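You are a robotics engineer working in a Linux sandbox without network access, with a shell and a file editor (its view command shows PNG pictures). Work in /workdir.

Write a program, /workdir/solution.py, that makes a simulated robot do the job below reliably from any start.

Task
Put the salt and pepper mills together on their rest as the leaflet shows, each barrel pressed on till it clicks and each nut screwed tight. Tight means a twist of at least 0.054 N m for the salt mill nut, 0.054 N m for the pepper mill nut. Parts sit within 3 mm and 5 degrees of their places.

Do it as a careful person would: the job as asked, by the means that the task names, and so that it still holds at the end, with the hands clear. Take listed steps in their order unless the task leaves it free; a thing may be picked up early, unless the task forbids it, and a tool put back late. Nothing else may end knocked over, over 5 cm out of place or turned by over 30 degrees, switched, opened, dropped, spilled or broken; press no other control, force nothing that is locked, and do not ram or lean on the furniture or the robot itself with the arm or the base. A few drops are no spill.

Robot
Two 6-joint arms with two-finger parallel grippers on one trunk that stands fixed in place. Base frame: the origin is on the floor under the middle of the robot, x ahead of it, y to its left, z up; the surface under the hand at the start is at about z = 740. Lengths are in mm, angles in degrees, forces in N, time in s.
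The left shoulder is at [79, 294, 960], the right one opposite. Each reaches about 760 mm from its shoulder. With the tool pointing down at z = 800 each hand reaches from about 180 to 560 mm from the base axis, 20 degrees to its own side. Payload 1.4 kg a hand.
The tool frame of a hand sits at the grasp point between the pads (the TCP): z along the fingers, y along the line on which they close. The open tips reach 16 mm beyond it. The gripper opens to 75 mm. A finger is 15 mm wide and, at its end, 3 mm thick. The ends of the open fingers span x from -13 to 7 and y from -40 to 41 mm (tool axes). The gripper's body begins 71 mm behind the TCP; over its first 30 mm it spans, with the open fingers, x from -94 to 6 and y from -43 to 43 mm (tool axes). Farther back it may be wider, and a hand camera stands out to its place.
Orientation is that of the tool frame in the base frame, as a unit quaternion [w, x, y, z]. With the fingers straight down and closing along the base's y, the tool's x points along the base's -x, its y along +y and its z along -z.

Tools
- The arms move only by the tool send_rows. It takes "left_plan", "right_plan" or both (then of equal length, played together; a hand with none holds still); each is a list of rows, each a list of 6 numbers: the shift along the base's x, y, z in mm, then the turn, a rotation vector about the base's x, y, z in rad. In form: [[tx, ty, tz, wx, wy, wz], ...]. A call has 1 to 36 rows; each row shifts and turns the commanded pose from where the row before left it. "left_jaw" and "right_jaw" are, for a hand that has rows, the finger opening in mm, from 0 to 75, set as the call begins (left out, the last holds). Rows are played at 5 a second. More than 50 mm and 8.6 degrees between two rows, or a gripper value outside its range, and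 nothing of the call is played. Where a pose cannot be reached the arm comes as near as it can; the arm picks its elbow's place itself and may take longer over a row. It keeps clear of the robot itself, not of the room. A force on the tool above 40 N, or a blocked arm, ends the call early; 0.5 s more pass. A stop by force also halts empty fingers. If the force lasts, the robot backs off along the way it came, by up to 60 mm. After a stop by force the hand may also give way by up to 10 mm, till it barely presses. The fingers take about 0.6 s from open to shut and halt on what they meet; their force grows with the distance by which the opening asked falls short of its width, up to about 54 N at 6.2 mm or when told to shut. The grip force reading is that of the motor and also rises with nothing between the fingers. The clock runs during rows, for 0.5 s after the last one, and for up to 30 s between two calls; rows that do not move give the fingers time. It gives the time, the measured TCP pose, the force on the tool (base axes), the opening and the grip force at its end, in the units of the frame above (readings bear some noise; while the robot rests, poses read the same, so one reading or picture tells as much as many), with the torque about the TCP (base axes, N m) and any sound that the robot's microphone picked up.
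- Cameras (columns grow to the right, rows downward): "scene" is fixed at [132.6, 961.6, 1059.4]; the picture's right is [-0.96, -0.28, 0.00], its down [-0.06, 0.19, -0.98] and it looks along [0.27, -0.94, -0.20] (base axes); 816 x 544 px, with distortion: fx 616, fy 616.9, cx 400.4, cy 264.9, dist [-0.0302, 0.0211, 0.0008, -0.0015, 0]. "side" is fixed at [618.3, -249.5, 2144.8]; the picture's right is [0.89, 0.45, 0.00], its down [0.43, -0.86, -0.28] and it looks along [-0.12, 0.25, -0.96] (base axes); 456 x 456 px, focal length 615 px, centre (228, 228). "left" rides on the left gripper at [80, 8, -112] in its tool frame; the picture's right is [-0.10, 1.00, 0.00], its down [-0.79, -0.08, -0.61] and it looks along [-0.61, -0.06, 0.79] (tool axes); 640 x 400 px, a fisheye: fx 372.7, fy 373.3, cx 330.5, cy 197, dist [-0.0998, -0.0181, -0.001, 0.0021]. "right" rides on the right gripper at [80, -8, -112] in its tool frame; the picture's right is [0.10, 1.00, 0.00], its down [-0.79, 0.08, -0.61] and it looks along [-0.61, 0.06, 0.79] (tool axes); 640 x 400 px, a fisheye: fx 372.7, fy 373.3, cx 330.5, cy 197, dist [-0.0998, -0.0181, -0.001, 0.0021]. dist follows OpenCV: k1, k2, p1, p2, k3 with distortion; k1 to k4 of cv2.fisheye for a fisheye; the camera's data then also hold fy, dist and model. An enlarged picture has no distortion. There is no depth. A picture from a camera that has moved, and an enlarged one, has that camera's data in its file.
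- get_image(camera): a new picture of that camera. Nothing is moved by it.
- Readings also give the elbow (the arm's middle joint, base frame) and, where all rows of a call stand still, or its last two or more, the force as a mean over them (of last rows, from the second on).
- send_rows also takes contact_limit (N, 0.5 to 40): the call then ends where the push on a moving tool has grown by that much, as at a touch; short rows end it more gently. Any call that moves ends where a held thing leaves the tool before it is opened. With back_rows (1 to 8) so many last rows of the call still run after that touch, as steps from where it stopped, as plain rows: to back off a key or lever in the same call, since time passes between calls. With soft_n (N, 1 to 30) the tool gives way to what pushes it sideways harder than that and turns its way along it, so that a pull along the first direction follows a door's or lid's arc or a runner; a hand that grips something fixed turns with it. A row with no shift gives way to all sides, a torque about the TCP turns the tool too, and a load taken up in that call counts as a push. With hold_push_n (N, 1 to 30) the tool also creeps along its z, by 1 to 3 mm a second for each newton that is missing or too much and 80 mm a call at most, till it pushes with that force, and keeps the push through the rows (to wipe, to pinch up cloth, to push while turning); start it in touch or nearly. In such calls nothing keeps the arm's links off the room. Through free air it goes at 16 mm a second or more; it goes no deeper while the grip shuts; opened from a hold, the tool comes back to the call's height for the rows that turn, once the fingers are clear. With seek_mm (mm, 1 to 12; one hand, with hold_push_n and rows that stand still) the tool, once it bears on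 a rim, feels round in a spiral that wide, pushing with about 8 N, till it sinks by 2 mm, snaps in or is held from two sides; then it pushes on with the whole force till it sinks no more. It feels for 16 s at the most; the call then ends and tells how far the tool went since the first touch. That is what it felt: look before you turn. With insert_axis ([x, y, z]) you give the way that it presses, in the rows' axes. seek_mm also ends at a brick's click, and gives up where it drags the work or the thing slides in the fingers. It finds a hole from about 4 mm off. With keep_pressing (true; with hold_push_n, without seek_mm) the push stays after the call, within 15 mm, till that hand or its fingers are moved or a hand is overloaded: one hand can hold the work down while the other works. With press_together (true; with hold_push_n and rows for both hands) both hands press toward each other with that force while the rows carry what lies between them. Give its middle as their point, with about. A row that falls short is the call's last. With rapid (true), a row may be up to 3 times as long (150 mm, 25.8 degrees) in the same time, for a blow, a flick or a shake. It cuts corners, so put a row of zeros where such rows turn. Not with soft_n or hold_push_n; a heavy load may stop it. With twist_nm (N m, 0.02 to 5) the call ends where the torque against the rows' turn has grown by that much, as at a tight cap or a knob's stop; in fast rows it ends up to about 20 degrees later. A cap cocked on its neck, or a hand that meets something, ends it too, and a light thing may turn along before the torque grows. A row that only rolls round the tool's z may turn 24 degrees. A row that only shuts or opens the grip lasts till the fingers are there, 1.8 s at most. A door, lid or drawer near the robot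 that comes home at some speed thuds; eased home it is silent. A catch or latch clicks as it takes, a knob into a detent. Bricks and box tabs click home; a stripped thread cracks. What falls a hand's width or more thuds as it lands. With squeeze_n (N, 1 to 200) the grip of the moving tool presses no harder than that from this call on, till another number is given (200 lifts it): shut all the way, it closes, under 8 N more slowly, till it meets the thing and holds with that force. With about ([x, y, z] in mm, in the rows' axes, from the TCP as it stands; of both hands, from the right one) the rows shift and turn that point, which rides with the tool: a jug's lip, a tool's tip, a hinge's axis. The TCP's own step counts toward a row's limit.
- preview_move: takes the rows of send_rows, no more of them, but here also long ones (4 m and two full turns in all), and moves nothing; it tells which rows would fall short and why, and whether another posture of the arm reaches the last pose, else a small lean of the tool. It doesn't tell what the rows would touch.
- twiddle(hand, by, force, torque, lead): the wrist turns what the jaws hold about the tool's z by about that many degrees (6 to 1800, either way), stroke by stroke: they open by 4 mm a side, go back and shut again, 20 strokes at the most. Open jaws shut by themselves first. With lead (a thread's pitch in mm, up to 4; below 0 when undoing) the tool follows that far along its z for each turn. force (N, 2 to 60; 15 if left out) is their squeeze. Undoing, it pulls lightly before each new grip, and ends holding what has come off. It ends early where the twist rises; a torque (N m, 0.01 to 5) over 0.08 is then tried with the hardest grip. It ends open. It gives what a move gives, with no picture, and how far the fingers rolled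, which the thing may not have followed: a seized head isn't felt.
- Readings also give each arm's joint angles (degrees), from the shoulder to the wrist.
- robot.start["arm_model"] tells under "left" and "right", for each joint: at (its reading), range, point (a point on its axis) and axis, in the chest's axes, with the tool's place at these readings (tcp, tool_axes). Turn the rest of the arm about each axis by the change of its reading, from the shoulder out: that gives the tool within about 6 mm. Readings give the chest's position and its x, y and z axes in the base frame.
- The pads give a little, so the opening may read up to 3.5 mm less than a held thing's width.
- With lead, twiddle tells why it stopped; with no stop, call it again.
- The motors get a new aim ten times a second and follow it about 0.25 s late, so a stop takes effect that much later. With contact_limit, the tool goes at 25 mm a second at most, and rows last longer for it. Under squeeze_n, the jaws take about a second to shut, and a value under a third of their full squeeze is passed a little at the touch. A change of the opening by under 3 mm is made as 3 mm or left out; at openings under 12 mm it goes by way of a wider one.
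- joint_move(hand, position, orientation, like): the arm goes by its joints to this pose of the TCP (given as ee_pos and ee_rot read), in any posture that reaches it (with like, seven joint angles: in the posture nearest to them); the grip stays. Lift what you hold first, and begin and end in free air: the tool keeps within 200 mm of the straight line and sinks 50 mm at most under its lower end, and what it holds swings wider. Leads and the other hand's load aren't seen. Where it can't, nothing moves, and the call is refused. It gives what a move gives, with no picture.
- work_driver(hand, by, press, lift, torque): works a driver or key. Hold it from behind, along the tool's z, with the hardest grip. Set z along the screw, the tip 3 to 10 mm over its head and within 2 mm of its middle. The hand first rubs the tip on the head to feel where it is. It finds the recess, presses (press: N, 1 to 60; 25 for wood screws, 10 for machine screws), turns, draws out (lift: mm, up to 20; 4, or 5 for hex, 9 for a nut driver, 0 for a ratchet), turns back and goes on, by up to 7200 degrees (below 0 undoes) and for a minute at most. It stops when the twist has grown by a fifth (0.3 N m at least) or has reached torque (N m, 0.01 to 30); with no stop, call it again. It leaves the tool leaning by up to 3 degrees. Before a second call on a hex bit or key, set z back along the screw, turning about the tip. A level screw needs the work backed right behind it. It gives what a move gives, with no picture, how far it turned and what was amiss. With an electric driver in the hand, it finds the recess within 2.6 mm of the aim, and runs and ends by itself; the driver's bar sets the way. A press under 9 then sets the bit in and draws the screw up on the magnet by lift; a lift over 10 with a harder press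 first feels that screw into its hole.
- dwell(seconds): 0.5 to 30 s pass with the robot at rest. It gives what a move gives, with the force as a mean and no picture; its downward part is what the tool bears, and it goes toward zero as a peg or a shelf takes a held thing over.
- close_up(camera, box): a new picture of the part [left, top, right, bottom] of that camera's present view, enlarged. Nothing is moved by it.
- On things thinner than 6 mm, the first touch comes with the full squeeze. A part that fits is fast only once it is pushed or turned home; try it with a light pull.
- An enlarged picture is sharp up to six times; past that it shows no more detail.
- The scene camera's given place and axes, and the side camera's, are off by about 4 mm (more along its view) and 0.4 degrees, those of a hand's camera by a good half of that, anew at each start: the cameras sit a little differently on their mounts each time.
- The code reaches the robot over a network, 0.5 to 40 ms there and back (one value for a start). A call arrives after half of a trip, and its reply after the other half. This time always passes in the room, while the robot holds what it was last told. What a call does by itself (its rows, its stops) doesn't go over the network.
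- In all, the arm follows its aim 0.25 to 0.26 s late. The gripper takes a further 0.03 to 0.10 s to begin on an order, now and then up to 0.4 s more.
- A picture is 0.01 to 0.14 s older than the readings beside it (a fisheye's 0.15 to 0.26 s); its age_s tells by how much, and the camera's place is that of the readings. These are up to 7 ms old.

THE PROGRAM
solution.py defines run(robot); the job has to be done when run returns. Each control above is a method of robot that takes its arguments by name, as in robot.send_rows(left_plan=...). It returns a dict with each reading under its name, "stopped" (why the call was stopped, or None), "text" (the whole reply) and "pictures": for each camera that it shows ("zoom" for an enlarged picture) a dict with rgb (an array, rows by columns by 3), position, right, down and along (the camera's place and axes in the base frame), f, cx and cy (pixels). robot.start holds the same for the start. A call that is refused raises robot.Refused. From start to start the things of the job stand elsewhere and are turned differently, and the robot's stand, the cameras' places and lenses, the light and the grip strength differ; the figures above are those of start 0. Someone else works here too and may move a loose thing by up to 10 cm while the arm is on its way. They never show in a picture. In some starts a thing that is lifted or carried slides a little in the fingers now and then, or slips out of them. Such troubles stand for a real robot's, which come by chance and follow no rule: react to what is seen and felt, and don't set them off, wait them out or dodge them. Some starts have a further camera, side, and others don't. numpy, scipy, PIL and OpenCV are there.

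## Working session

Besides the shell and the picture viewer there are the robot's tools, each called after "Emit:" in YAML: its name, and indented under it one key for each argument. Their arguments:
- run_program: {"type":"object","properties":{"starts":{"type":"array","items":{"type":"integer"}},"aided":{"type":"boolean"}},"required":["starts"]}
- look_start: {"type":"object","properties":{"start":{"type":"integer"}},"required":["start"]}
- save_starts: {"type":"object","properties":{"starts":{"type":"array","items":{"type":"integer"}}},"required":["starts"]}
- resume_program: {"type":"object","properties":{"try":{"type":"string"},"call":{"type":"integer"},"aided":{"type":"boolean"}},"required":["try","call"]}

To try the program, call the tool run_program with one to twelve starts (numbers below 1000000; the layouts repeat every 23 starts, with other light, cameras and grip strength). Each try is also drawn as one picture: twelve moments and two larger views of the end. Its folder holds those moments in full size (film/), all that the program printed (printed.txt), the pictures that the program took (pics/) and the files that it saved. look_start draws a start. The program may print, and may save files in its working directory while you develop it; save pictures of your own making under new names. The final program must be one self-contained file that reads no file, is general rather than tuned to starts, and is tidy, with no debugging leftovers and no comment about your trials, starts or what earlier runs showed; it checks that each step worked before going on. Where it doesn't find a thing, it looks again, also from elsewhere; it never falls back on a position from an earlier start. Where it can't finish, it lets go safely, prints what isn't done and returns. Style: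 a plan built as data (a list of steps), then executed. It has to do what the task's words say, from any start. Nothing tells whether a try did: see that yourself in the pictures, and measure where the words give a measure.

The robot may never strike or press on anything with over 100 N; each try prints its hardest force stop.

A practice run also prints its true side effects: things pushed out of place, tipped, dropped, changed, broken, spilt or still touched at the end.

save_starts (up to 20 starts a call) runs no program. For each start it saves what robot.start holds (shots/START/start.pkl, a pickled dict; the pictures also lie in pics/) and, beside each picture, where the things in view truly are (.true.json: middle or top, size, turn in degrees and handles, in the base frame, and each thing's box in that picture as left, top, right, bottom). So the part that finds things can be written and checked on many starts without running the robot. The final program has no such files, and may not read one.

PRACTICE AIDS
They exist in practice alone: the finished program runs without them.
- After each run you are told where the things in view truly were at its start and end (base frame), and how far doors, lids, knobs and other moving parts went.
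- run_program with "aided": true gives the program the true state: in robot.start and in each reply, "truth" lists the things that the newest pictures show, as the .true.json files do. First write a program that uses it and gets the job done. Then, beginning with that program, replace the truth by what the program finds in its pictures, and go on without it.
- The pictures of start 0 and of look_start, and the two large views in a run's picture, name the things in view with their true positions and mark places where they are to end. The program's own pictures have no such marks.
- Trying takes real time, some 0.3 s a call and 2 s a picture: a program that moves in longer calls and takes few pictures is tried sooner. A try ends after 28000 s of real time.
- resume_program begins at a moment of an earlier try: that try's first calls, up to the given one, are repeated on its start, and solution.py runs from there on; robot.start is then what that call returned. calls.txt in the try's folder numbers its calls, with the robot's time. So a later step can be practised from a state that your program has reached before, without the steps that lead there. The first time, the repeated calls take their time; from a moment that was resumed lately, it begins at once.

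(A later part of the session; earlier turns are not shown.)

Emit:
run_program:
  starts: [1,6,10,11,12,14,15,16,17,20,21,22]
  aided: true

```text
start 1: the program ran to its end; ended at 1773 s after 1103 calls; force stops 0; side effects: none; picture: runs/023_start1/film.png
truly, at the start (base frame, mm): mill rest middle [537.0, 13.0, 750.0], turned -90.0 degrees; salt mill foot middle [354.0, -88.0, 754.0], turned 96.0 degrees; salt mill shaft middle [694.0, -93.0, 828.0], turned -82.0 degrees; salt burr ring middle [495.0, 266.0, 751.0], turned 22.0 degrees; spacer sleeve middle [399.0, 72.0, 751.0], turned -153.0 degrees; guide collar middle [434.0, -140.0, 749.0], turned 168.0 degrees; salt mill head middle [569.0, 255.0, 758.0], turned 171.0 degrees; pepper mill foot middle [358.0, 263.0, 754.0], turned -64.0 degrees; pepper mill shaft middle [685.0, -30.0, 828.0], turned -57.0 degrees; pepper burr ring middle [300.0, 14.0, 751.0], turned 72.0 degrees; spacer sleeve middle [451.0, 105.0, 751.0], turned -169.0 degrees; guide collar middle [422.0, 429.0, 749.0], turned 180.0 degrees; pepper mill head middle [452.0, 184.0, 758.0], turned 2.0 degrees; salt mill barrel middle [671.0, 353.0, 766.0], turned 42.0 degrees; salt mill nut middle [752.0, -172.0, 749.0], turned -174.0 degrees; pepper mill barrel middle [617.0, -223.0, 766.0], turned 110.0 degrees
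truly, at the end (base frame, mm): mill rest middle [537.0, 13.0, 750.0], turned -90.0 degrees; salt mill foot middle [202.0, -83.0, 767.0], turned -153.0 degrees; salt mill shaft middle [229.0, -139.0, 766.0], turned -159.0 degrees; salt burr ring middle [208.0, -95.0, 766.0], turned 27.0 degrees; spacer sleeve middle [214.0, -107.0, 766.0], turned 16.0 degrees; guide collar middle [574.0, -163.0, 768.0], turned -173.0 degrees; salt mill head middle [250.0, -183.0, 766.0], turned 20.0 degrees; pepper mill foot middle [560.0, -74.0, 790.0], turned 178.0 degrees; pepper mill shaft middle [570.0, -137.0, 775.0], turned 26.0 degrees; pepper burr ring middle [562.0, -87.0, 786.0], turned -2.0 degrees; spacer sleeve middle [568.0, -126.0, 776.0], turned -175.0 degrees; guide collar middle [242.0, -166.0, 766.0], turned -30.0 degrees; pepper mill head middle [576.0, -181.0, 765.0], turned 26.0 degrees; salt mill barrel middle [223.0, -126.0, 766.0], turned -156.0 degrees; salt mill nut middle [265.0, -213.0, 765.0], turned -154.0 degrees; pepper mill barrel middle [567.0, -120.0, 778.0], turned -180.0 degrees
FAIL 19 the right arm was stopped: out of reach
real 2588 1103 calls; troubles 13

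start 6: the program ran to its end; ended at 617 s after 446 calls; force stops 0; side effects: none; picture: runs/023_start6/film.png
truly, at the start (base frame, mm): mill rest middle [472.0, 24.0, 750.0], turned -91.0 degrees; salt mill foot middle [302.0, -31.0, 754.0], turned 58.0 degrees; salt mill shaft middle [635.0, -159.0, 828.0], turned -120.0 degrees; salt burr ring middle [558.0, 351.0, 751.0], turned -171.0 degrees; spacer sleeve middle [561.0, -132.0, 751.0], turned -101.0 degrees; guide collar middle [385.0, -301.0, 749.0], turned -151.0 degrees; salt mill head middle [266.0, 243.0, 758.0], turned 67.0 degrees; pepper mill foot middle [575.0, 191.0, 754.0], turned -89.0 degrees; pepper mill shaft middle [667.0, -104.0, 828.0], turned -95.0 degrees; pepper burr ring middle [469.0, -377.0, 751.0], turned -165.0 degrees; spacer sleeve middle [407.0, -177.0, 751.0], turned -82.0 degrees; guide collar middle [546.0, 277.0, 749.0], turned 78.0 degrees; pepper mill head middle [597.0, 76.0, 758.0], turned -176.0 degrees; salt mill barrel middle [345.0, 109.0, 766.0], turned 83.0 degrees; salt mill nut middle [597.0, -10.0, 749.0], turned 50.0 degrees; pepper mill barrel middle [637.0, -294.0, 766.0], turned -2.0 degrees
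truly, at the end (base frame, mm): mill rest middle [472.0, 24.0, 750.0], turned -91.0 degrees; salt mill foot middle [483.0, 75.0, 767.0], turned 150.0 degrees; salt mill shaft middle [483.0, 75.0, 829.0], turned -122.0 degrees; salt burr ring middle [483.0, 75.0, 780.0], turned 150.0 degrees; spacer sleeve middle [561.0, -132.0, 751.0], turned -101.0 degrees; guide collar middle [385.0, -301.0, 749.0], turned -151.0 degrees; salt mill head middle [266.0, 243.0, 758.0], turned 67.0 degrees; pepper mill foot middle [482.0, -25.0, 767.0], turned -142.0 degrees; pepper mill shaft middle [491.0, -88.0, 768.0], turned 106.0 degrees; pepper burr ring middle [339.0, -4.0, 751.0], turned -120.0 degrees; spacer sleeve middle [407.0, -177.0, 751.0], turned -82.0 degrees; guide collar middle [546.0, 277.0, 749.0], turned 78.0 degrees; pepper mill head middle [597.0, 76.0, 758.0], turned -176.0 degrees; salt mill barrel middle [345.0, 109.0, 766.0], turned 83.0 degrees; salt mill nut middle [597.0, -10.0, 749.0], turned 50.0 degrees; pepper mill barrel middle [637.0, -294.0, 766.0], turned -2.0 degrees
FAIL 6 no way is found to bring the shaft to its place
real 1295 446 calls; troubles 10

start 10: the program ran to its end; ended at 2127 s after 1297 calls; force stops 0; side effects: none; picture: runs/023_start10/film.png
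truly, at the start (base frame, mm): mill rest middle [337.0, -176.0, 750.0], turned 26.0 degrees; salt mill foot middle [463.0, -462.0, 754.0], turned -66.0 degrees; salt mill shaft middle [560.0, -413.0, 828.0], turned -117.0 degrees; salt burr ring middle [518.0, 41.0, 751.0], turned 118.0 degrees; spacer sleeve middle [487.0, -309.0, 751.0], turned 134.0 degrees; guide collar middle [726.0, -389.0, 749.0], turned -156.0 degrees; salt mill head middle [338.0, -19.0, 758.0], turned 6.0 degrees; pepper mill foot middle [433.0, -21.0, 754.0], turned 83.0 degrees; pepper mill shaft middle [589.0, -356.0, 828.0], turned -92.0 degrees; pepper burr ring middle [617.0, -99.0, 751.0], turned 92.0 degrees; spacer sleeve middle [597.0, -526.0, 751.0], turned 38.0 degrees; guide collar middle [608.0, 72.0, 749.0], turned 81.0 degrees; pepper mill head middle [561.0, 156.0, 758.0], turned 153.0 degrees; salt mill barrel middle [384.0, 211.0, 766.0], turned -132.0 degrees; salt mill nut middle [379.0, -345.0, 749.0], turned -153.0 degrees; pepper mill barrel middle [523.0, -149.0, 766.0], turned 128.0 degrees
truly, at the end (base frame, mm): mill rest middle [337.0, -176.0, 750.0], turned 26.0 degrees; salt mill foot middle [288.0, -190.0, 767.0], turned 14.0 degrees; salt mill shaft middle [288.0, -190.0, 829.0], turned 37.0 degrees; salt burr ring middle [288.0, -190.0, 780.0], turned -167.0 degrees; spacer sleeve middle [288.0, -190.0, 792.0], turned 23.0 degrees; guide collar middle [288.0, -190.0, 859.0], turned -117.0 degrees; salt mill head middle [288.0, -190.0, 878.0], turned 43.0 degrees; pepper mill foot middle [377.0, -145.0, 767.0], turned 28.0 degrees; pepper mill shaft middle [377.0, -145.0, 829.0], turned 128.0 degrees; pepper burr ring middle [377.0, -145.0, 780.0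], turned 27.0 degrees; spacer sleeve middle [377.0, -145.0, 792.0], turned -95.0 degrees; guide collar middle [377.0, -146.0, 859.0], turned 41.0 degrees; pepper mill head middle [377.0, -146.0, 878.0], turned -49.0 degrees; salt mill barrel middle [288.0, -190.0, 815.0], turned -84.0 degrees; salt mill nut middle [288.0, -190.0, 906.0], turned 4.0 degrees; pepper mill barrel middle [377.0, -145.0, 815.0], turned 135.0 degrees
DONE 26 None
real 3617 1297 calls; troubles 0

start 11: the program ran to its end; ended at 2567 s after 1597 calls; force stops 0; side effects: none; picture: runs/023_start11/film.png
truly, at the start (base frame, mm): mill rest middle [519.0, 86.0, 750.0], turned 90.0 degrees; salt mill foot middle [498.0, -369.0, 754.0], turned -105.0 degrees; salt mill shaft middle [598.0, -164.0, 828.0], turned -85.0 degrees; salt burr ring middle [622.0, 79.0, 751.0], turned 134.0 degrees; spacer sleeve middle [431.0, 119.0, 751.0], turned -6.0 degrees; guide collar middle [406.0, -2.0, 749.0], turned 135.0 degrees; salt mill head middle [367.0, 201.0, 758.0], turned -158.0 degrees; pepper mill foot middle [457.0, 284.0, 754.0], turned -132.0 degrees; pepper mill shaft middle [593.0, -100.0, 828.0], turned -60.0 degrees; pepper burr ring middle [510.0, -193.0, 751.0], turned -29.0 degrees; spacer sleeve middle [732.0, -212.0, 751.0], turned 170.0 degrees; guide collar middle [456.0, -83.0, 749.0], turned 102.0 degrees; pepper mill head middle [478.0, 377.0, 758.0], turned -76.0 degrees; salt mill barrel middle [568.0, 306.0, 766.0], turned 89.0 degrees; salt mill nut middle [422.0, -213.0, 749.0], turned -42.0 degrees; pepper mill barrel middle [634.0, -301.0, 766.0], turned 158.0 degrees
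truly, at the end (base frame, mm): mill rest middle [520.0, 86.0, 750.0], turned 90.0 degrees; salt mill foot middle [510.0, 36.0, 767.0], turned -31.0 degrees; salt mill shaft middle [510.0, 36.0, 829.0], turned 178.0 degrees; salt burr ring middle [510.0, 36.0, 780.0], turned 149.0 degrees; spacer sleeve middle [510.0, 135.0, 792.0], turned -137.0 degrees; guide collar middle [510.0, 36.0, 859.0], turned 137.0 degrees; salt mill head middle [511.0, 36.0, 878.0], turned 93.0 degrees; pepper mill foot middle [510.0, 136.0, 767.0], turned 160.0 degrees; pepper mill shaft middle [510.0, 135.0, 829.0], turned -132.0 degrees; pepper burr ring middle [511.0, 136.0, 780.0], turned -20.0 degrees; spacer sleeve middle [511.0, 35.0, 792.0], turned 105.0 degrees; guide collar middle [510.0, 136.0, 859.0], turned 113.0 degrees; pepper mill head middle [510.0, 135.0, 878.0], turned 144.0 degrees; salt mill barrel middle [510.0, 36.0, 815.0], turned 159.0 degrees; salt mill nut middle [510.0, 36.0, 906.0], turned -68.0 degrees; pepper mill barrel middle [510.0, 136.0, 815.0], turned 131.0 degrees
DONE 26 None
real 5660 1597 calls; troubles 0

start 12: the program ran to its end; ended at 2231 s after 1457 calls; force stops 0; side effects: none; picture: runs/023_start12/film.png
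truly, at the start (base frame, mm): mill rest middle [445.0, 5.0, 750.0], turned 7.0 degrees; salt mill foot middle [336.0, -126.0, 754.0], turned -61.0 degrees; salt mill shaft middle [627.0, -73.0, 828.0], turned -83.0 degrees; salt burr ring middle [558.0, 364.0, 751.0], turned 116.0 degrees; spacer sleeve middle [332.0, 186.0, 751.0], turned 138.0 degrees; guide collar middle [412.0, -248.0, 749.0], turned -93.0 degrees; salt mill head middle [590.0, 140.0, 758.0], turned 26.0 degrees; pepper mill foot middle [454.0, 307.0, 754.0], turned 24.0 degrees; pepper mill shaft middle [619.0, -9.0, 828.0], turned -58.0 degrees; pepper burr ring middle [714.0, -152.0, 751.0], turned 123.0 degrees; spacer sleeve middle [488.0, 217.0, 751.0], turned 71.0 degrees; guide collar middle [442.0, 132.0, 749.0], turned -36.0 degrees; pepper mill head middle [302.0, 249.0, 758.0], turned 145.0 degrees; salt mill barrel middle [572.0, 252.0, 766.0], turned -27.0 degrees; salt mill nut middle [434.0, -92.0, 749.0], turned -102.0 degrees; pepper mill barrel middle [640.0, -371.0, 766.0], turned 25.0 degrees
truly, at the end (base frame, mm): mill rest middle [445.0, 5.0, 750.0], turned 7.0 degrees; salt mill foot middle [394.0, 9.0, 767.0], turned -41.0 degrees; salt mill shaft middle [394.0, 9.0, 829.0], turned 77.0 degrees; salt burr ring middle [395.0, 9.0, 780.0], turned -41.0 degrees; spacer sleeve middle [494.0, 22.0, 792.0], turned -26.0 degrees; guide collar middle [394.0, 9.0, 859.0], turned -89.0 degrees; salt mill head middle [394.0, 9.0, 878.0], turned 83.0 degrees; pepper mill foot middle [494.0, 21.0, 767.0], turned -32.0 degrees; pepper mill shaft middle [493.0, 21.0, 829.0], turned 168.0 degrees; pepper burr ring middle [494.0, 21.0, 780.0], turned 148.0 degrees; spacer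 sleeve middle [394.0, 9.0, 792.0], turned 142.0 degrees; guide collar middle [493.0, 21.0, 859.0], turned -62.0 degrees; pepper mill head middle [494.0, 21.0, 878.0], turned -7.0 degrees; salt mill barrel middle [394.0, 9.0, 815.0], turned -140.0 degrees; salt mill nut middle [394.0, 9.0, 906.0], turned 76.0 degrees; pepper mill barrel middle [493.0, 22.0, 815.0], turned 120.0 degrees
DONE 26 None
real 3494 1457 calls; troubles 2

start 14: the program ran to its end; ended at 314 s after 242 calls; force stops 0; side effects: salt shaft is still touched; picture: runs/023_start14/film.png
truly, at the start (base frame, mm): mill rest middle [431.0, 34.0, 750.0], turned -16.0 degrees; salt mill foot middle [380.0, -117.0, 754.0], turned 168.0 degrees; salt mill shaft middle [596.0, -125.0, 828.0], turned -109.0 degrees; salt burr ring middle [575.0, 196.0, 751.0], turned 108.0 degrees; spacer sleeve middle [577.0, 29.0, 751.0], turned 78.0 degrees; guide collar middle [505.0, -133.0, 749.0], turned -148.0 degrees; salt mill head middle [475.0, 217.0, 758.0], turned -42.0 degrees; pepper mill foot middle [348.0, 251.0, 754.0], turned -114.0 degrees; pepper mill shaft middle [617.0, -64.0, 828.0], turned -84.0 degrees; pepper burr ring middle [346.0, -289.0, 751.0], turned -174.0 degrees; spacer sleeve middle [489.0, -215.0, 751.0], turned -21.0 degrees; guide collar middle [419.0, 385.0, 749.0], turned -22.0 degrees; pepper mill head middle [627.0, 96.0, 758.0], turned -118.0 degrees; salt mill barrel middle [601.0, 308.0, 766.0], turned 104.0 degrees; salt mill nut middle [549.0, -393.0, 749.0], turned 59.0 degrees; pepper mill barrel middle [450.0, -276.0, 766.0], turned 1.0 degrees
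truly, at the end (base frame, mm): mill rest middle [431.0, 34.0, 750.0], turned -16.0 degrees; salt mill foot middle [385.0, 58.0, 767.0], turned 150.0 degrees; salt mill shaft middle [471.0, 191.0, 1053.0], turned -42.0 degrees; salt burr ring middle [575.0, 196.0, 751.0], turned 108.0 degrees; spacer sleeve middle [577.0, 29.0, 751.0], turned 78.0 degrees; guide collar middle [505.0, -133.0, 749.0], turned -148.0 degrees; salt mill head middle [475.0, 217.0, 758.0], turned -42.0 degrees; pepper mill foot middle [482.0, 29.0, 767.0], turned 152.0 degrees; pepper mill shaft middle [617.0, -65.0, 828.0], turned -84.0 degrees; pepper burr ring middle [346.0, -289.0, 751.0], turned -174.0 degrees; spacer sleeve middle [489.0, -215.0, 751.0], turned -21.0 degrees; guide collar middle [419.0, 385.0, 749.0], turned -22.0 degrees; pepper mill head middle [627.0, 96.0, 758.0], turned -118.0 degrees; salt mill barrel middle [601.0, 308.0, 766.0], turned 104.0 degrees; salt mill nut middle [549.0, -393.0, 749.0], turned 59.0 degrees; pepper mill barrel middle [450.0, -276.0, 766.0], turned 1.0 degrees
FAIL 5 a pose is beyond the reach of the right arm
real 723 242 calls; troubles 20

start 15: the program ran to its end; ended at 334 s after 258 calls; force stops 0; side effects: salt shaft is still touched; picture: runs/023_start15/film.png
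truly, at the start (base frame, mm): mill rest middle [480.0, 130.0, 750.0], turned -90.0 degrees; salt mill foot middle [398.0, -78.0, 754.0], turned -133.0 degrees; salt mill shaft middle [625.0, -64.0, 828.0], turned -107.0 degrees; salt burr ring middle [396.0, 362.0, 751.0], turned -56.0 degrees; spacer sleeve middle [507.0, 390.0, 751.0], turned -9.0 degrees; guide collar middle [542.0, -180.0, 749.0], turned -98.0 degrees; salt mill head middle [331.0, 87.0, 758.0], turned 137.0 degrees; pepper mill foot middle [333.0, 184.0, 754.0], turned 137.0 degrees; pepper mill shaft middle [644.0, -3.0, 828.0], turned -82.0 degrees; pepper burr ring middle [235.0, -71.0, 751.0], turned -16.0 degrees; spacer sleeve middle [575.0, 232.0, 751.0], turned -25.0 degrees; guide collar middle [622.0, 156.0, 749.0], turned -162.0 degrees; pepper mill head middle [280.0, 401.0, 758.0], turned 152.0 degrees; salt mill barrel middle [505.0, 300.0, 766.0], turned -69.0 degrees; salt mill nut middle [359.0, -187.0, 749.0], turned -16.0 degrees; pepper mill barrel middle [514.0, -47.0, 766.0], turned -151.0 degrees
truly, at the end (base frame, mm): mill rest middle [480.0, 130.0, 750.0], turned -90.0 degrees; salt mill foot middle [490.0, 179.0, 767.0], turned -21.0 degrees; salt mill shaft middle [486.0, 177.0, 839.0], turned -43.0 degrees; salt burr ring middle [396.0, 362.0, 751.0], turned -56.0 degrees; spacer sleeve middle [507.0, 390.0, 751.0], turned -9.0 degrees; guide collar middle [542.0, -180.0, 749.0], turned -98.0 degrees; salt mill head middle [331.0, 87.0, 758.0], turned 137.0 degrees; pepper mill foot middle [490.0, 79.0, 767.0], turned 156.0 degrees; pepper mill shaft middle [643.0, -3.0, 828.0], turned -83.0 degrees; pepper burr ring middle [235.0, -71.0, 751.0], turned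 -16.0 degrees; spacer sleeve middle [575.0, 232.0, 751.0], turned -25.0 degrees; guide collar middle [622.0, 156.0, 749.0], turned -162.0 degrees; pepper mill head middle [280.0, 401.0, 758.0], turned 152.0 degrees; salt mill barrel middle [505.0, 300.0, 766.0], turned -69.0 degrees; salt mill nut middle [359.0, -187.0, 749.0], turned -16.0 degrees; pepper mill barrel middle [514.0, -47.0, 766.0], turned -151.0 degrees
FAIL 5 a pose is beyond the reach of the right arm
real 767 258 calls; troubles 22

start 16: the program ran to its end; ended at 2457 s after 1587 calls; force stops 0; side effects: none; picture: runs/023_start16/film.png
truly, at the start (base frame, mm): mill rest middle [506.0, -163.0, 750.0], turned -83.0 degrees; salt mill foot middle [270.0, -263.0, 754.0], turned 176.0 degrees; salt mill shaft middle [560.0, -387.0, 828.0], turned -86.0 degrees; salt burr ring middle [357.0, 225.0, 751.0], turned 25.0 degrees; spacer sleeve middle [381.0, -168.0, 751.0], turned -14.0 degrees; guide collar middle [398.0, -530.0, 749.0], turned -155.0 degrees; salt mill head middle [622.0, 89.0, 758.0], turned -31.0 degrees; pepper mill foot middle [272.0, 75.0, 754.0], turned -142.0 degrees; pepper mill shaft middle [556.0, -323.0, 828.0], turned -61.0 degrees; pepper burr ring middle [457.0, 19.0, 751.0], turned 90.0 degrees; spacer sleeve middle [617.0, -301.0, 751.0], turned -136.0 degrees; guide collar middle [517.0, 99.0, 749.0], turned 81.0 degrees; pepper mill head middle [584.0, -13.0, 758.0], turned 90.0 degrees; salt mill barrel middle [634.0, -175.0, 766.0], turned -120.0 degrees; salt mill nut middle [319.0, -205.0, 749.0], turned -121.0 degrees; pepper mill barrel middle [457.0, -423.0, 766.0], turned 106.0 degrees
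truly, at the end (base frame, mm): mill rest middle [506.0, -163.0, 750.0], turned -83.0 degrees; salt mill foot middle [510.0, -113.0, 767.0], turned -136.0 degrees; salt mill shaft middle [510.0, -114.0, 829.0], turned -141.0 degrees; salt burr ring middle [509.0, -113.0, 780.0], turned 45.0 degrees; spacer sleeve middle [510.0, -114.0, 792.0], turned -87.0 degrees; guide collar middle [523.0, -212.0, 859.0], turned -65.0 degrees; salt mill head middle [510.0, -114.0, 878.0], turned -135.0 degrees; pepper mill foot middle [522.0, -212.0, 767.0], turned -172.0 degrees; pepper mill shaft middle [522.0, -212.0, 829.0], turned -82.0 degrees; pepper burr ring middle [523.0, -212.0, 780.0], turned 8.0 degrees; spacer sleeve middle [522.0, -212.0, 792.0], turned -75.0 degrees; guide collar middle [510.0, -114.0, 859.0], turned 75.0 degrees; pepper mill head middle [523.0, -212.0, 878.0], turned 97.0 degrees; salt mill barrel middle [510.0, -113.0, 815.0], turned 165.0 degrees; salt mill nut middle [510.0, -114.0, 906.0], turned -133.0 degrees; pepper mill barrel middle [522.0, -212.0, 815.0], turned -169.0 degrees
FAIL 22 no way is found to bring the nut to its place
real 3960 1587 calls; troubles 16

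start 17: the program ran to its end; ended at 2092 s after 1351 calls; force stops 0; side effects: none; picture: runs/023_start17/film.png
truly, at the start (base frame, mm): mill rest middle [483.0, 16.0, 750.0], turned -84.0 degrees; salt mill foot middle [540.0, -203.0, 754.0], turned -94.0 degrees; salt mill shaft middle [633.0, -184.0, 828.0], turned -95.0 degrees; salt burr ring middle [585.0, 100.0, 751.0], turned -15.0 degrees; spacer sleeve middle [475.0, 177.0, 751.0], turned -131.0 degrees; guide collar middle [349.0, -189.0, 749.0], turned -58.0 degrees; salt mill head middle [466.0, 360.0, 758.0], turned -88.0 degrees; pepper mill foot middle [361.0, 369.0, 754.0], turned 161.0 degrees; pepper mill shaft middle [638.0, -120.0, 828.0], turned -70.0 degrees; pepper burr ring middle [642.0, -35.0, 751.0], turned -97.0 degrees; spacer sleeve middle [371.0, -58.0, 751.0], turned 134.0 degrees; guide collar middle [574.0, 369.0, 749.0], turned -14.0 degrees; pepper mill head middle [584.0, 202.0, 758.0], turned -66.0 degrees; salt mill barrel middle [594.0, 292.0, 766.0], turned -13.0 degrees; salt mill nut middle [419.0, -184.0, 749.0], turned -1.0 degrees; pepper mill barrel middle [484.0, -332.0, 766.0], turned 93.0 degrees
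truly, at the end (base frame, mm): mill rest middle [483.0, 16.0, 750.0], turned -84.0 degrees; salt mill foot middle [488.0, 66.0, 767.0], turned -32.0 degrees; salt mill shaft middle [488.0, 66.0, 829.0], turned -145.0 degrees; salt burr ring middle [488.0, 66.0, 780.0], turned -33.0 degrees; spacer sleeve middle [488.0, 66.0, 792.0], turned 96.0 degrees; guide collar middle [488.0, 66.0, 859.0], turned -31.0 degrees; salt mill head middle [488.0, 66.0, 878.0], turned 131.0 degrees; pepper mill foot middle [499.0, -32.0, 767.0], turned 38.0 degrees; pepper mill shaft middle [499.0, -32.0, 829.0], turned -162.0 degrees; pepper burr ring middle [499.0, -33.0, 780.0], turned -142.0 degrees; spacer sleeve middle [499.0, -33.0, 792.0], turned 29.0 degrees; guide collar middle [499.0, -33.0, 859.0], turned -82.0 degrees; pepper mill head middle [499.0, -33.0, 878.0], turned -155.0 degrees; salt mill barrel middle [488.0, 66.0, 815.0], turned 60.0 degrees; salt mill nut middle [488.0, 66.0, 906.0], turned -25.0 degrees; pepper mill barrel middle [498.0, -33.0, 815.0], turned -165.0 degrees
DONE 26 None
real 3455 1351 calls; troubles 1

start 20: the program ran to its end; ended at 2187 s after 1428 calls; force stops 0; side effects: none; picture: runs/023_start20/film.png
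truly, at the start (base frame, mm): mill rest middle [423.0, 15.0, 750.0], turned -157.0 degrees; salt mill foot middle [623.0, 131.0, 754.0], turned 102.0 degrees; salt mill shaft middle [608.0, -15.0, 828.0], turned -90.0 degrees; salt burr ring middle [272.0, 224.0, 751.0], turned -8.0 degrees; spacer sleeve middle [375.0, 283.0, 751.0], turned 40.0 degrees; guide collar middle [384.0, -186.0, 749.0], turned 162.0 degrees; salt mill head middle [358.0, 210.0, 758.0], turned -130.0 degrees; pepper mill foot middle [281.0, 338.0, 754.0], turned -22.0 degrees; pepper mill shaft middle [608.0, 49.0, 828.0], turned -65.0 degrees; pepper burr ring middle [459.0, -279.0, 751.0], turned -149.0 degrees; spacer sleeve middle [538.0, 159.0, 751.0], turned 167.0 degrees; guide collar middle [628.0, 351.0, 749.0], turned -172.0 degrees; pepper mill head middle [610.0, 243.0, 758.0], turned 135.0 degrees; salt mill barrel middle [499.0, 392.0, 766.0], turned -7.0 degrees; salt mill nut middle [379.0, -104.0, 749.0], turned 87.0 degrees; pepper mill barrel middle [629.0, -113.0, 766.0], turned 173.0 degrees
truly, at the end (base frame, mm): mill rest middle [423.0, 15.0, 750.0], turned -157.0 degrees; salt mill foot middle [473.0, 25.0, 767.0], turned 137.0 degrees; salt mill shaft middle [473.0, 24.0, 829.0], turned 172.0 degrees; salt burr ring middle [473.0, 25.0, 780.0], turned 138.0 degrees; spacer sleeve middle [473.0, 25.0, 792.0], turned -99.0 degrees; guide collar middle [473.0, 24.0, 859.0], turned -174.0 degrees; salt mill head middle [473.0, 24.0, 878.0], turned 88.0 degrees; pepper mill foot middle [380.0, -14.0, 767.0], turned -144.0 degrees; pepper mill shaft middle [381.0, -14.0, 829.0], turned 146.0 degrees; pepper burr ring middle [381.0, -13.0, 780.0], turned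 -144.0 degrees; spacer sleeve middle [381.0, -14.0, 792.0], turned -160.0 degrees; guide collar middle [381.0, -14.0, 859.0], turned 118.0 degrees; pepper mill head middle [381.0, -14.0, 878.0], turned -29.0 degrees; salt mill barrel middle [473.0, 25.0, 815.0], turned 128.0 degrees; salt mill nut middle [473.0, 24.0, 906.0], turned 5.0 degrees; pepper mill barrel middle [381.0, -14.0, 815.0], turned 156.0 degrees
DONE 26 None
real 3607 1428 calls; troubles 1

start 21: the program ran to its end; ended at 944 s after 658 calls; force stops 0; side effects: none; picture: runs/023_start21/film.png
truly, at the start (base frame, mm): mill rest middle [483.0, 10.0, 750.0], turned -86.0 degrees; salt mill foot middle [344.0, 112.0, 754.0], turned 147.0 degrees; salt mill shaft middle [658.0, -163.0, 828.0], turned -65.0 degrees; salt burr ring middle [470.0, 410.0, 751.0], turned 151.0 degrees; spacer sleeve middle [579.0, 233.0, 751.0], turned 67.0 degrees; guide collar middle [622.0, 50.0, 749.0], turned 18.0 degrees; salt mill head middle [353.0, -136.0, 758.0], turned 113.0 degrees; pepper mill foot middle [385.0, 288.0, 754.0], turned 110.0 degrees; pepper mill shaft middle [631.0, -105.0, 828.0], turned -40.0 degrees; pepper burr ring middle [471.0, -170.0, 751.0], turned 168.0 degrees; spacer sleeve middle [379.0, -265.0, 751.0], turned 58.0 degrees; guide collar middle [343.0, -51.0, 749.0], turned 9.0 degrees; pepper mill head middle [309.0, 204.0, 758.0], turned 97.0 degrees; salt mill barrel middle [503.0, 218.0, 766.0], turned -59.0 degrees; salt mill nut middle [683.0, -241.0, 749.0], turned -179.0 degrees; pepper mill barrel middle [565.0, -296.0, 766.0], turned -158.0 degrees
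truly, at the end (base frame, mm): mill rest middle [483.0, 10.0, 750.0], turned -86.0 degrees; salt mill foot middle [490.0, 60.0, 767.0], turned 150.0 degrees; salt mill shaft middle [490.0, 60.0, 829.0], turned -51.0 degrees; salt burr ring middle [491.0, 60.0, 780.0], turned 151.0 degrees; spacer sleeve middle [490.0, 59.0, 792.0], turned 82.0 degrees; guide collar middle [622.0, 50.0, 749.0], turned 18.0 degrees; salt mill head middle [353.0, -136.0, 758.0], turned 113.0 degrees; pepper mill foot middle [494.0, -36.0, 779.0], turned 124.0 degrees; pepper mill shaft middle [431.0, -18.0, 763.0], turned -176.0 degrees; pepper burr ring middle [481.0, -33.0, 773.0], turned -61.0 degrees; spacer sleeve middle [412.0, 183.0, 751.0], turned 139.0 degrees; guide collar middle [343.0, -51.0, 749.0], turned 9.0 degrees; pepper mill head middle [309.0, 204.0, 758.0], turned 97.0 degrees; salt mill barrel middle [503.0, 218.0, 766.0], turned -59.0 degrees; salt mill nut middle [683.0, -241.0, 749.0], turned -179.0 degrees; pepper mill barrel middle [565.0, -296.0, 766.0], turned -158.0 degrees
FAIL 6 no way is found to bring the shaft to its place
real 1637 658 calls; troubles 15

start 22: the program ran to its end; ended at 1227 s after 908 calls; force stops 0; side effects: none; picture: runs/023_start22/film.png
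truly, at the start (base frame, mm): mill rest middle [457.0, 87.0, 750.0], turned 177.0 degrees; salt mill foot middle [388.0, -114.0, 754.0], turned -35.0 degrees; salt mill shaft middle [673.0, -200.0, 828.0], turned -60.0 degrees; salt burr ring middle [694.0, 365.0, 751.0], turned 110.0 degrees; spacer sleeve middle [557.0, 388.0, 751.0], turned -156.0 degrees; guide collar middle [530.0, -180.0, 749.0], turned 115.0 degrees; salt mill head middle [600.0, -28.0, 758.0], turned -42.0 degrees; pepper mill foot middle [486.0, 321.0, 754.0], turned -70.0 degrees; pepper mill shaft middle [640.0, -145.0, 828.0], turned -35.0 degrees; pepper burr ring middle [503.0, -331.0, 751.0], turned -52.0 degrees; spacer sleeve middle [611.0, 39.0, 751.0], turned 166.0 degrees; guide collar middle [627.0, 94.0, 749.0], turned -33.0 degrees; pepper mill head middle [439.0, 230.0, 758.0], turned -165.0 degrees; salt mill barrel middle [618.0, 226.0, 766.0], turned -151.0 degrees; salt mill nut middle [410.0, -259.0, 749.0], turned 34.0 degrees; pepper mill barrel middle [495.0, -60.0, 766.0], turned -148.0 degrees
truly, at the end (base frame, mm): mill rest middle [457.0, 87.0, 750.0], turned 177.0 degrees; salt mill foot middle [413.0, 186.0, 767.0], turned -2.0 degrees; salt mill shaft middle [424.0, 250.0, 766.0], turned -9.0 degrees; salt burr ring middle [414.0, 199.0, 766.0], turned -3.0 degrees; spacer sleeve middle [423.0, 243.0, 765.0], turned 170.0 degrees; guide collar middle [407.0, 79.0, 859.0], turned 155.0 degrees; salt mill head middle [433.0, 304.0, 766.0], turned -10.0 degrees; pepper mill foot middle [407.0, 79.0, 767.0], turned -42.0 degrees; pepper mill shaft middle [406.0, 79.0, 829.0], turned -2.0 degrees; pepper burr ring middle [407.0, 79.0, 780.0], turned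 139.0 degrees; guide collar middle [430.0, 286.0, 765.0], turned -10.0 degrees; pepper mill head middle [406.0, 79.0, 878.0], turned -177.0 degrees; salt mill barrel middle [418.0, 233.0, 766.0], turned -7.0 degrees; salt mill nut middle [476.0, -229.0, 749.0], turned 50.0 degrees; pepper mill barrel middle [407.0, 79.0, 815.0], turned 160.0 degrees; pepper mill nut middle [579.0, 338.0, 749.0], turned -122.0 degrees
FAIL 19 the right arm was stopped: stopped in row 19 (right hand): the arm was blocked; the commanded pose is now the measured one
real 2119 908 calls; troubles 10
```

```bash
cd /workdir && ls && wc -l m/*.py && cat /tmp/drop.txt | tail -30
```

```text
build.py
cal2.py
calib.pkl
calib.py
calib2.pkl
det.pkl
dev.py
ed.py
errm.py
errm2.py
keys.pkl
lay.py
lg.sh
lr.sh
m
m_018
m_020
m_021
m_022
mk.sh
mock.py
mont.py
obs.pkl
old
p1.py
p2.py
par.pkl
path285.pkl
pics
replay.py
runs
shapes0.py
shots
solution.py
src
start0
survey.pkl
t_a.py
t_arm.py
t_blk.py
t_burr.py
t_cal.py
t_crop.py
t_dbg.py
t_det.py
t_det2.py
t_det3.py
t_drop.py
t_fin.py
t_fin2.py
t_fr.py
t_j.py
t_key2.py
t_key3.py
t_key3b.py
t_keys.py
t_nut.py
t_obs.py
t_ov.py
t_r.py
t_tone.py
t_x4.py
tapio.py
tr.sh
x1.py
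x2.py
x3.py
x4.py
x5.py
   210 m/a_geometry.py
   292 m/b_shapes.py
   234 m/c_vision.py
   178 m/d_belief.py
   147 m/e_arm.py
   290 m/f_scene.py
   348 m/g_planner.py
   713 m/h_job.py
  2412 total
0 139s 
1 351s shaft@610,-13 t93 b33 <no way is foun><no way is foun><no  FAIL;
2 176s shaft@518,-173 t93 b60 <no way is foun><no way is foun><no  FAIL; shaft@500,-164 t93 b75 <no way is foun><no way is foun><no  FAIL;
3 162s foot@635,-114 t180 b64 <no way is foun><no way is foun><no  FAIL; shaft@635,-190 t93 b120 <no way is foun><no way is foun><no  FAIL;
4 89s 
5 162s shaft@505,-96 t93 b0 <no way is foun><no way is foun><no  FAIL; head@577,78 t97 b-16 <no way is foun><no way is foun><no  FAIL;
6 191s shaft@688,-25 t93 b-82 <no way is foun><no way is foun><no  FAIL; nut@556,-48 t133 b39 <no way is foun><no way is foun><no  FAIL;
7 102s 
8 142s shaft@700,-90 t93 b54 <no way is foun><no way is foun><no  FAIL;
9 120s shaft@478,-130 t93 b36 <no way is foun><no way is foun><no  FAIL;
10 132s shaft@593,-499 t93 b136 <no way is foun><no way is foun><no  FAIL;
11 102s shaft@538,-129 t93 b-44 <no way is foun><no way is foun><no  FAIL;
```

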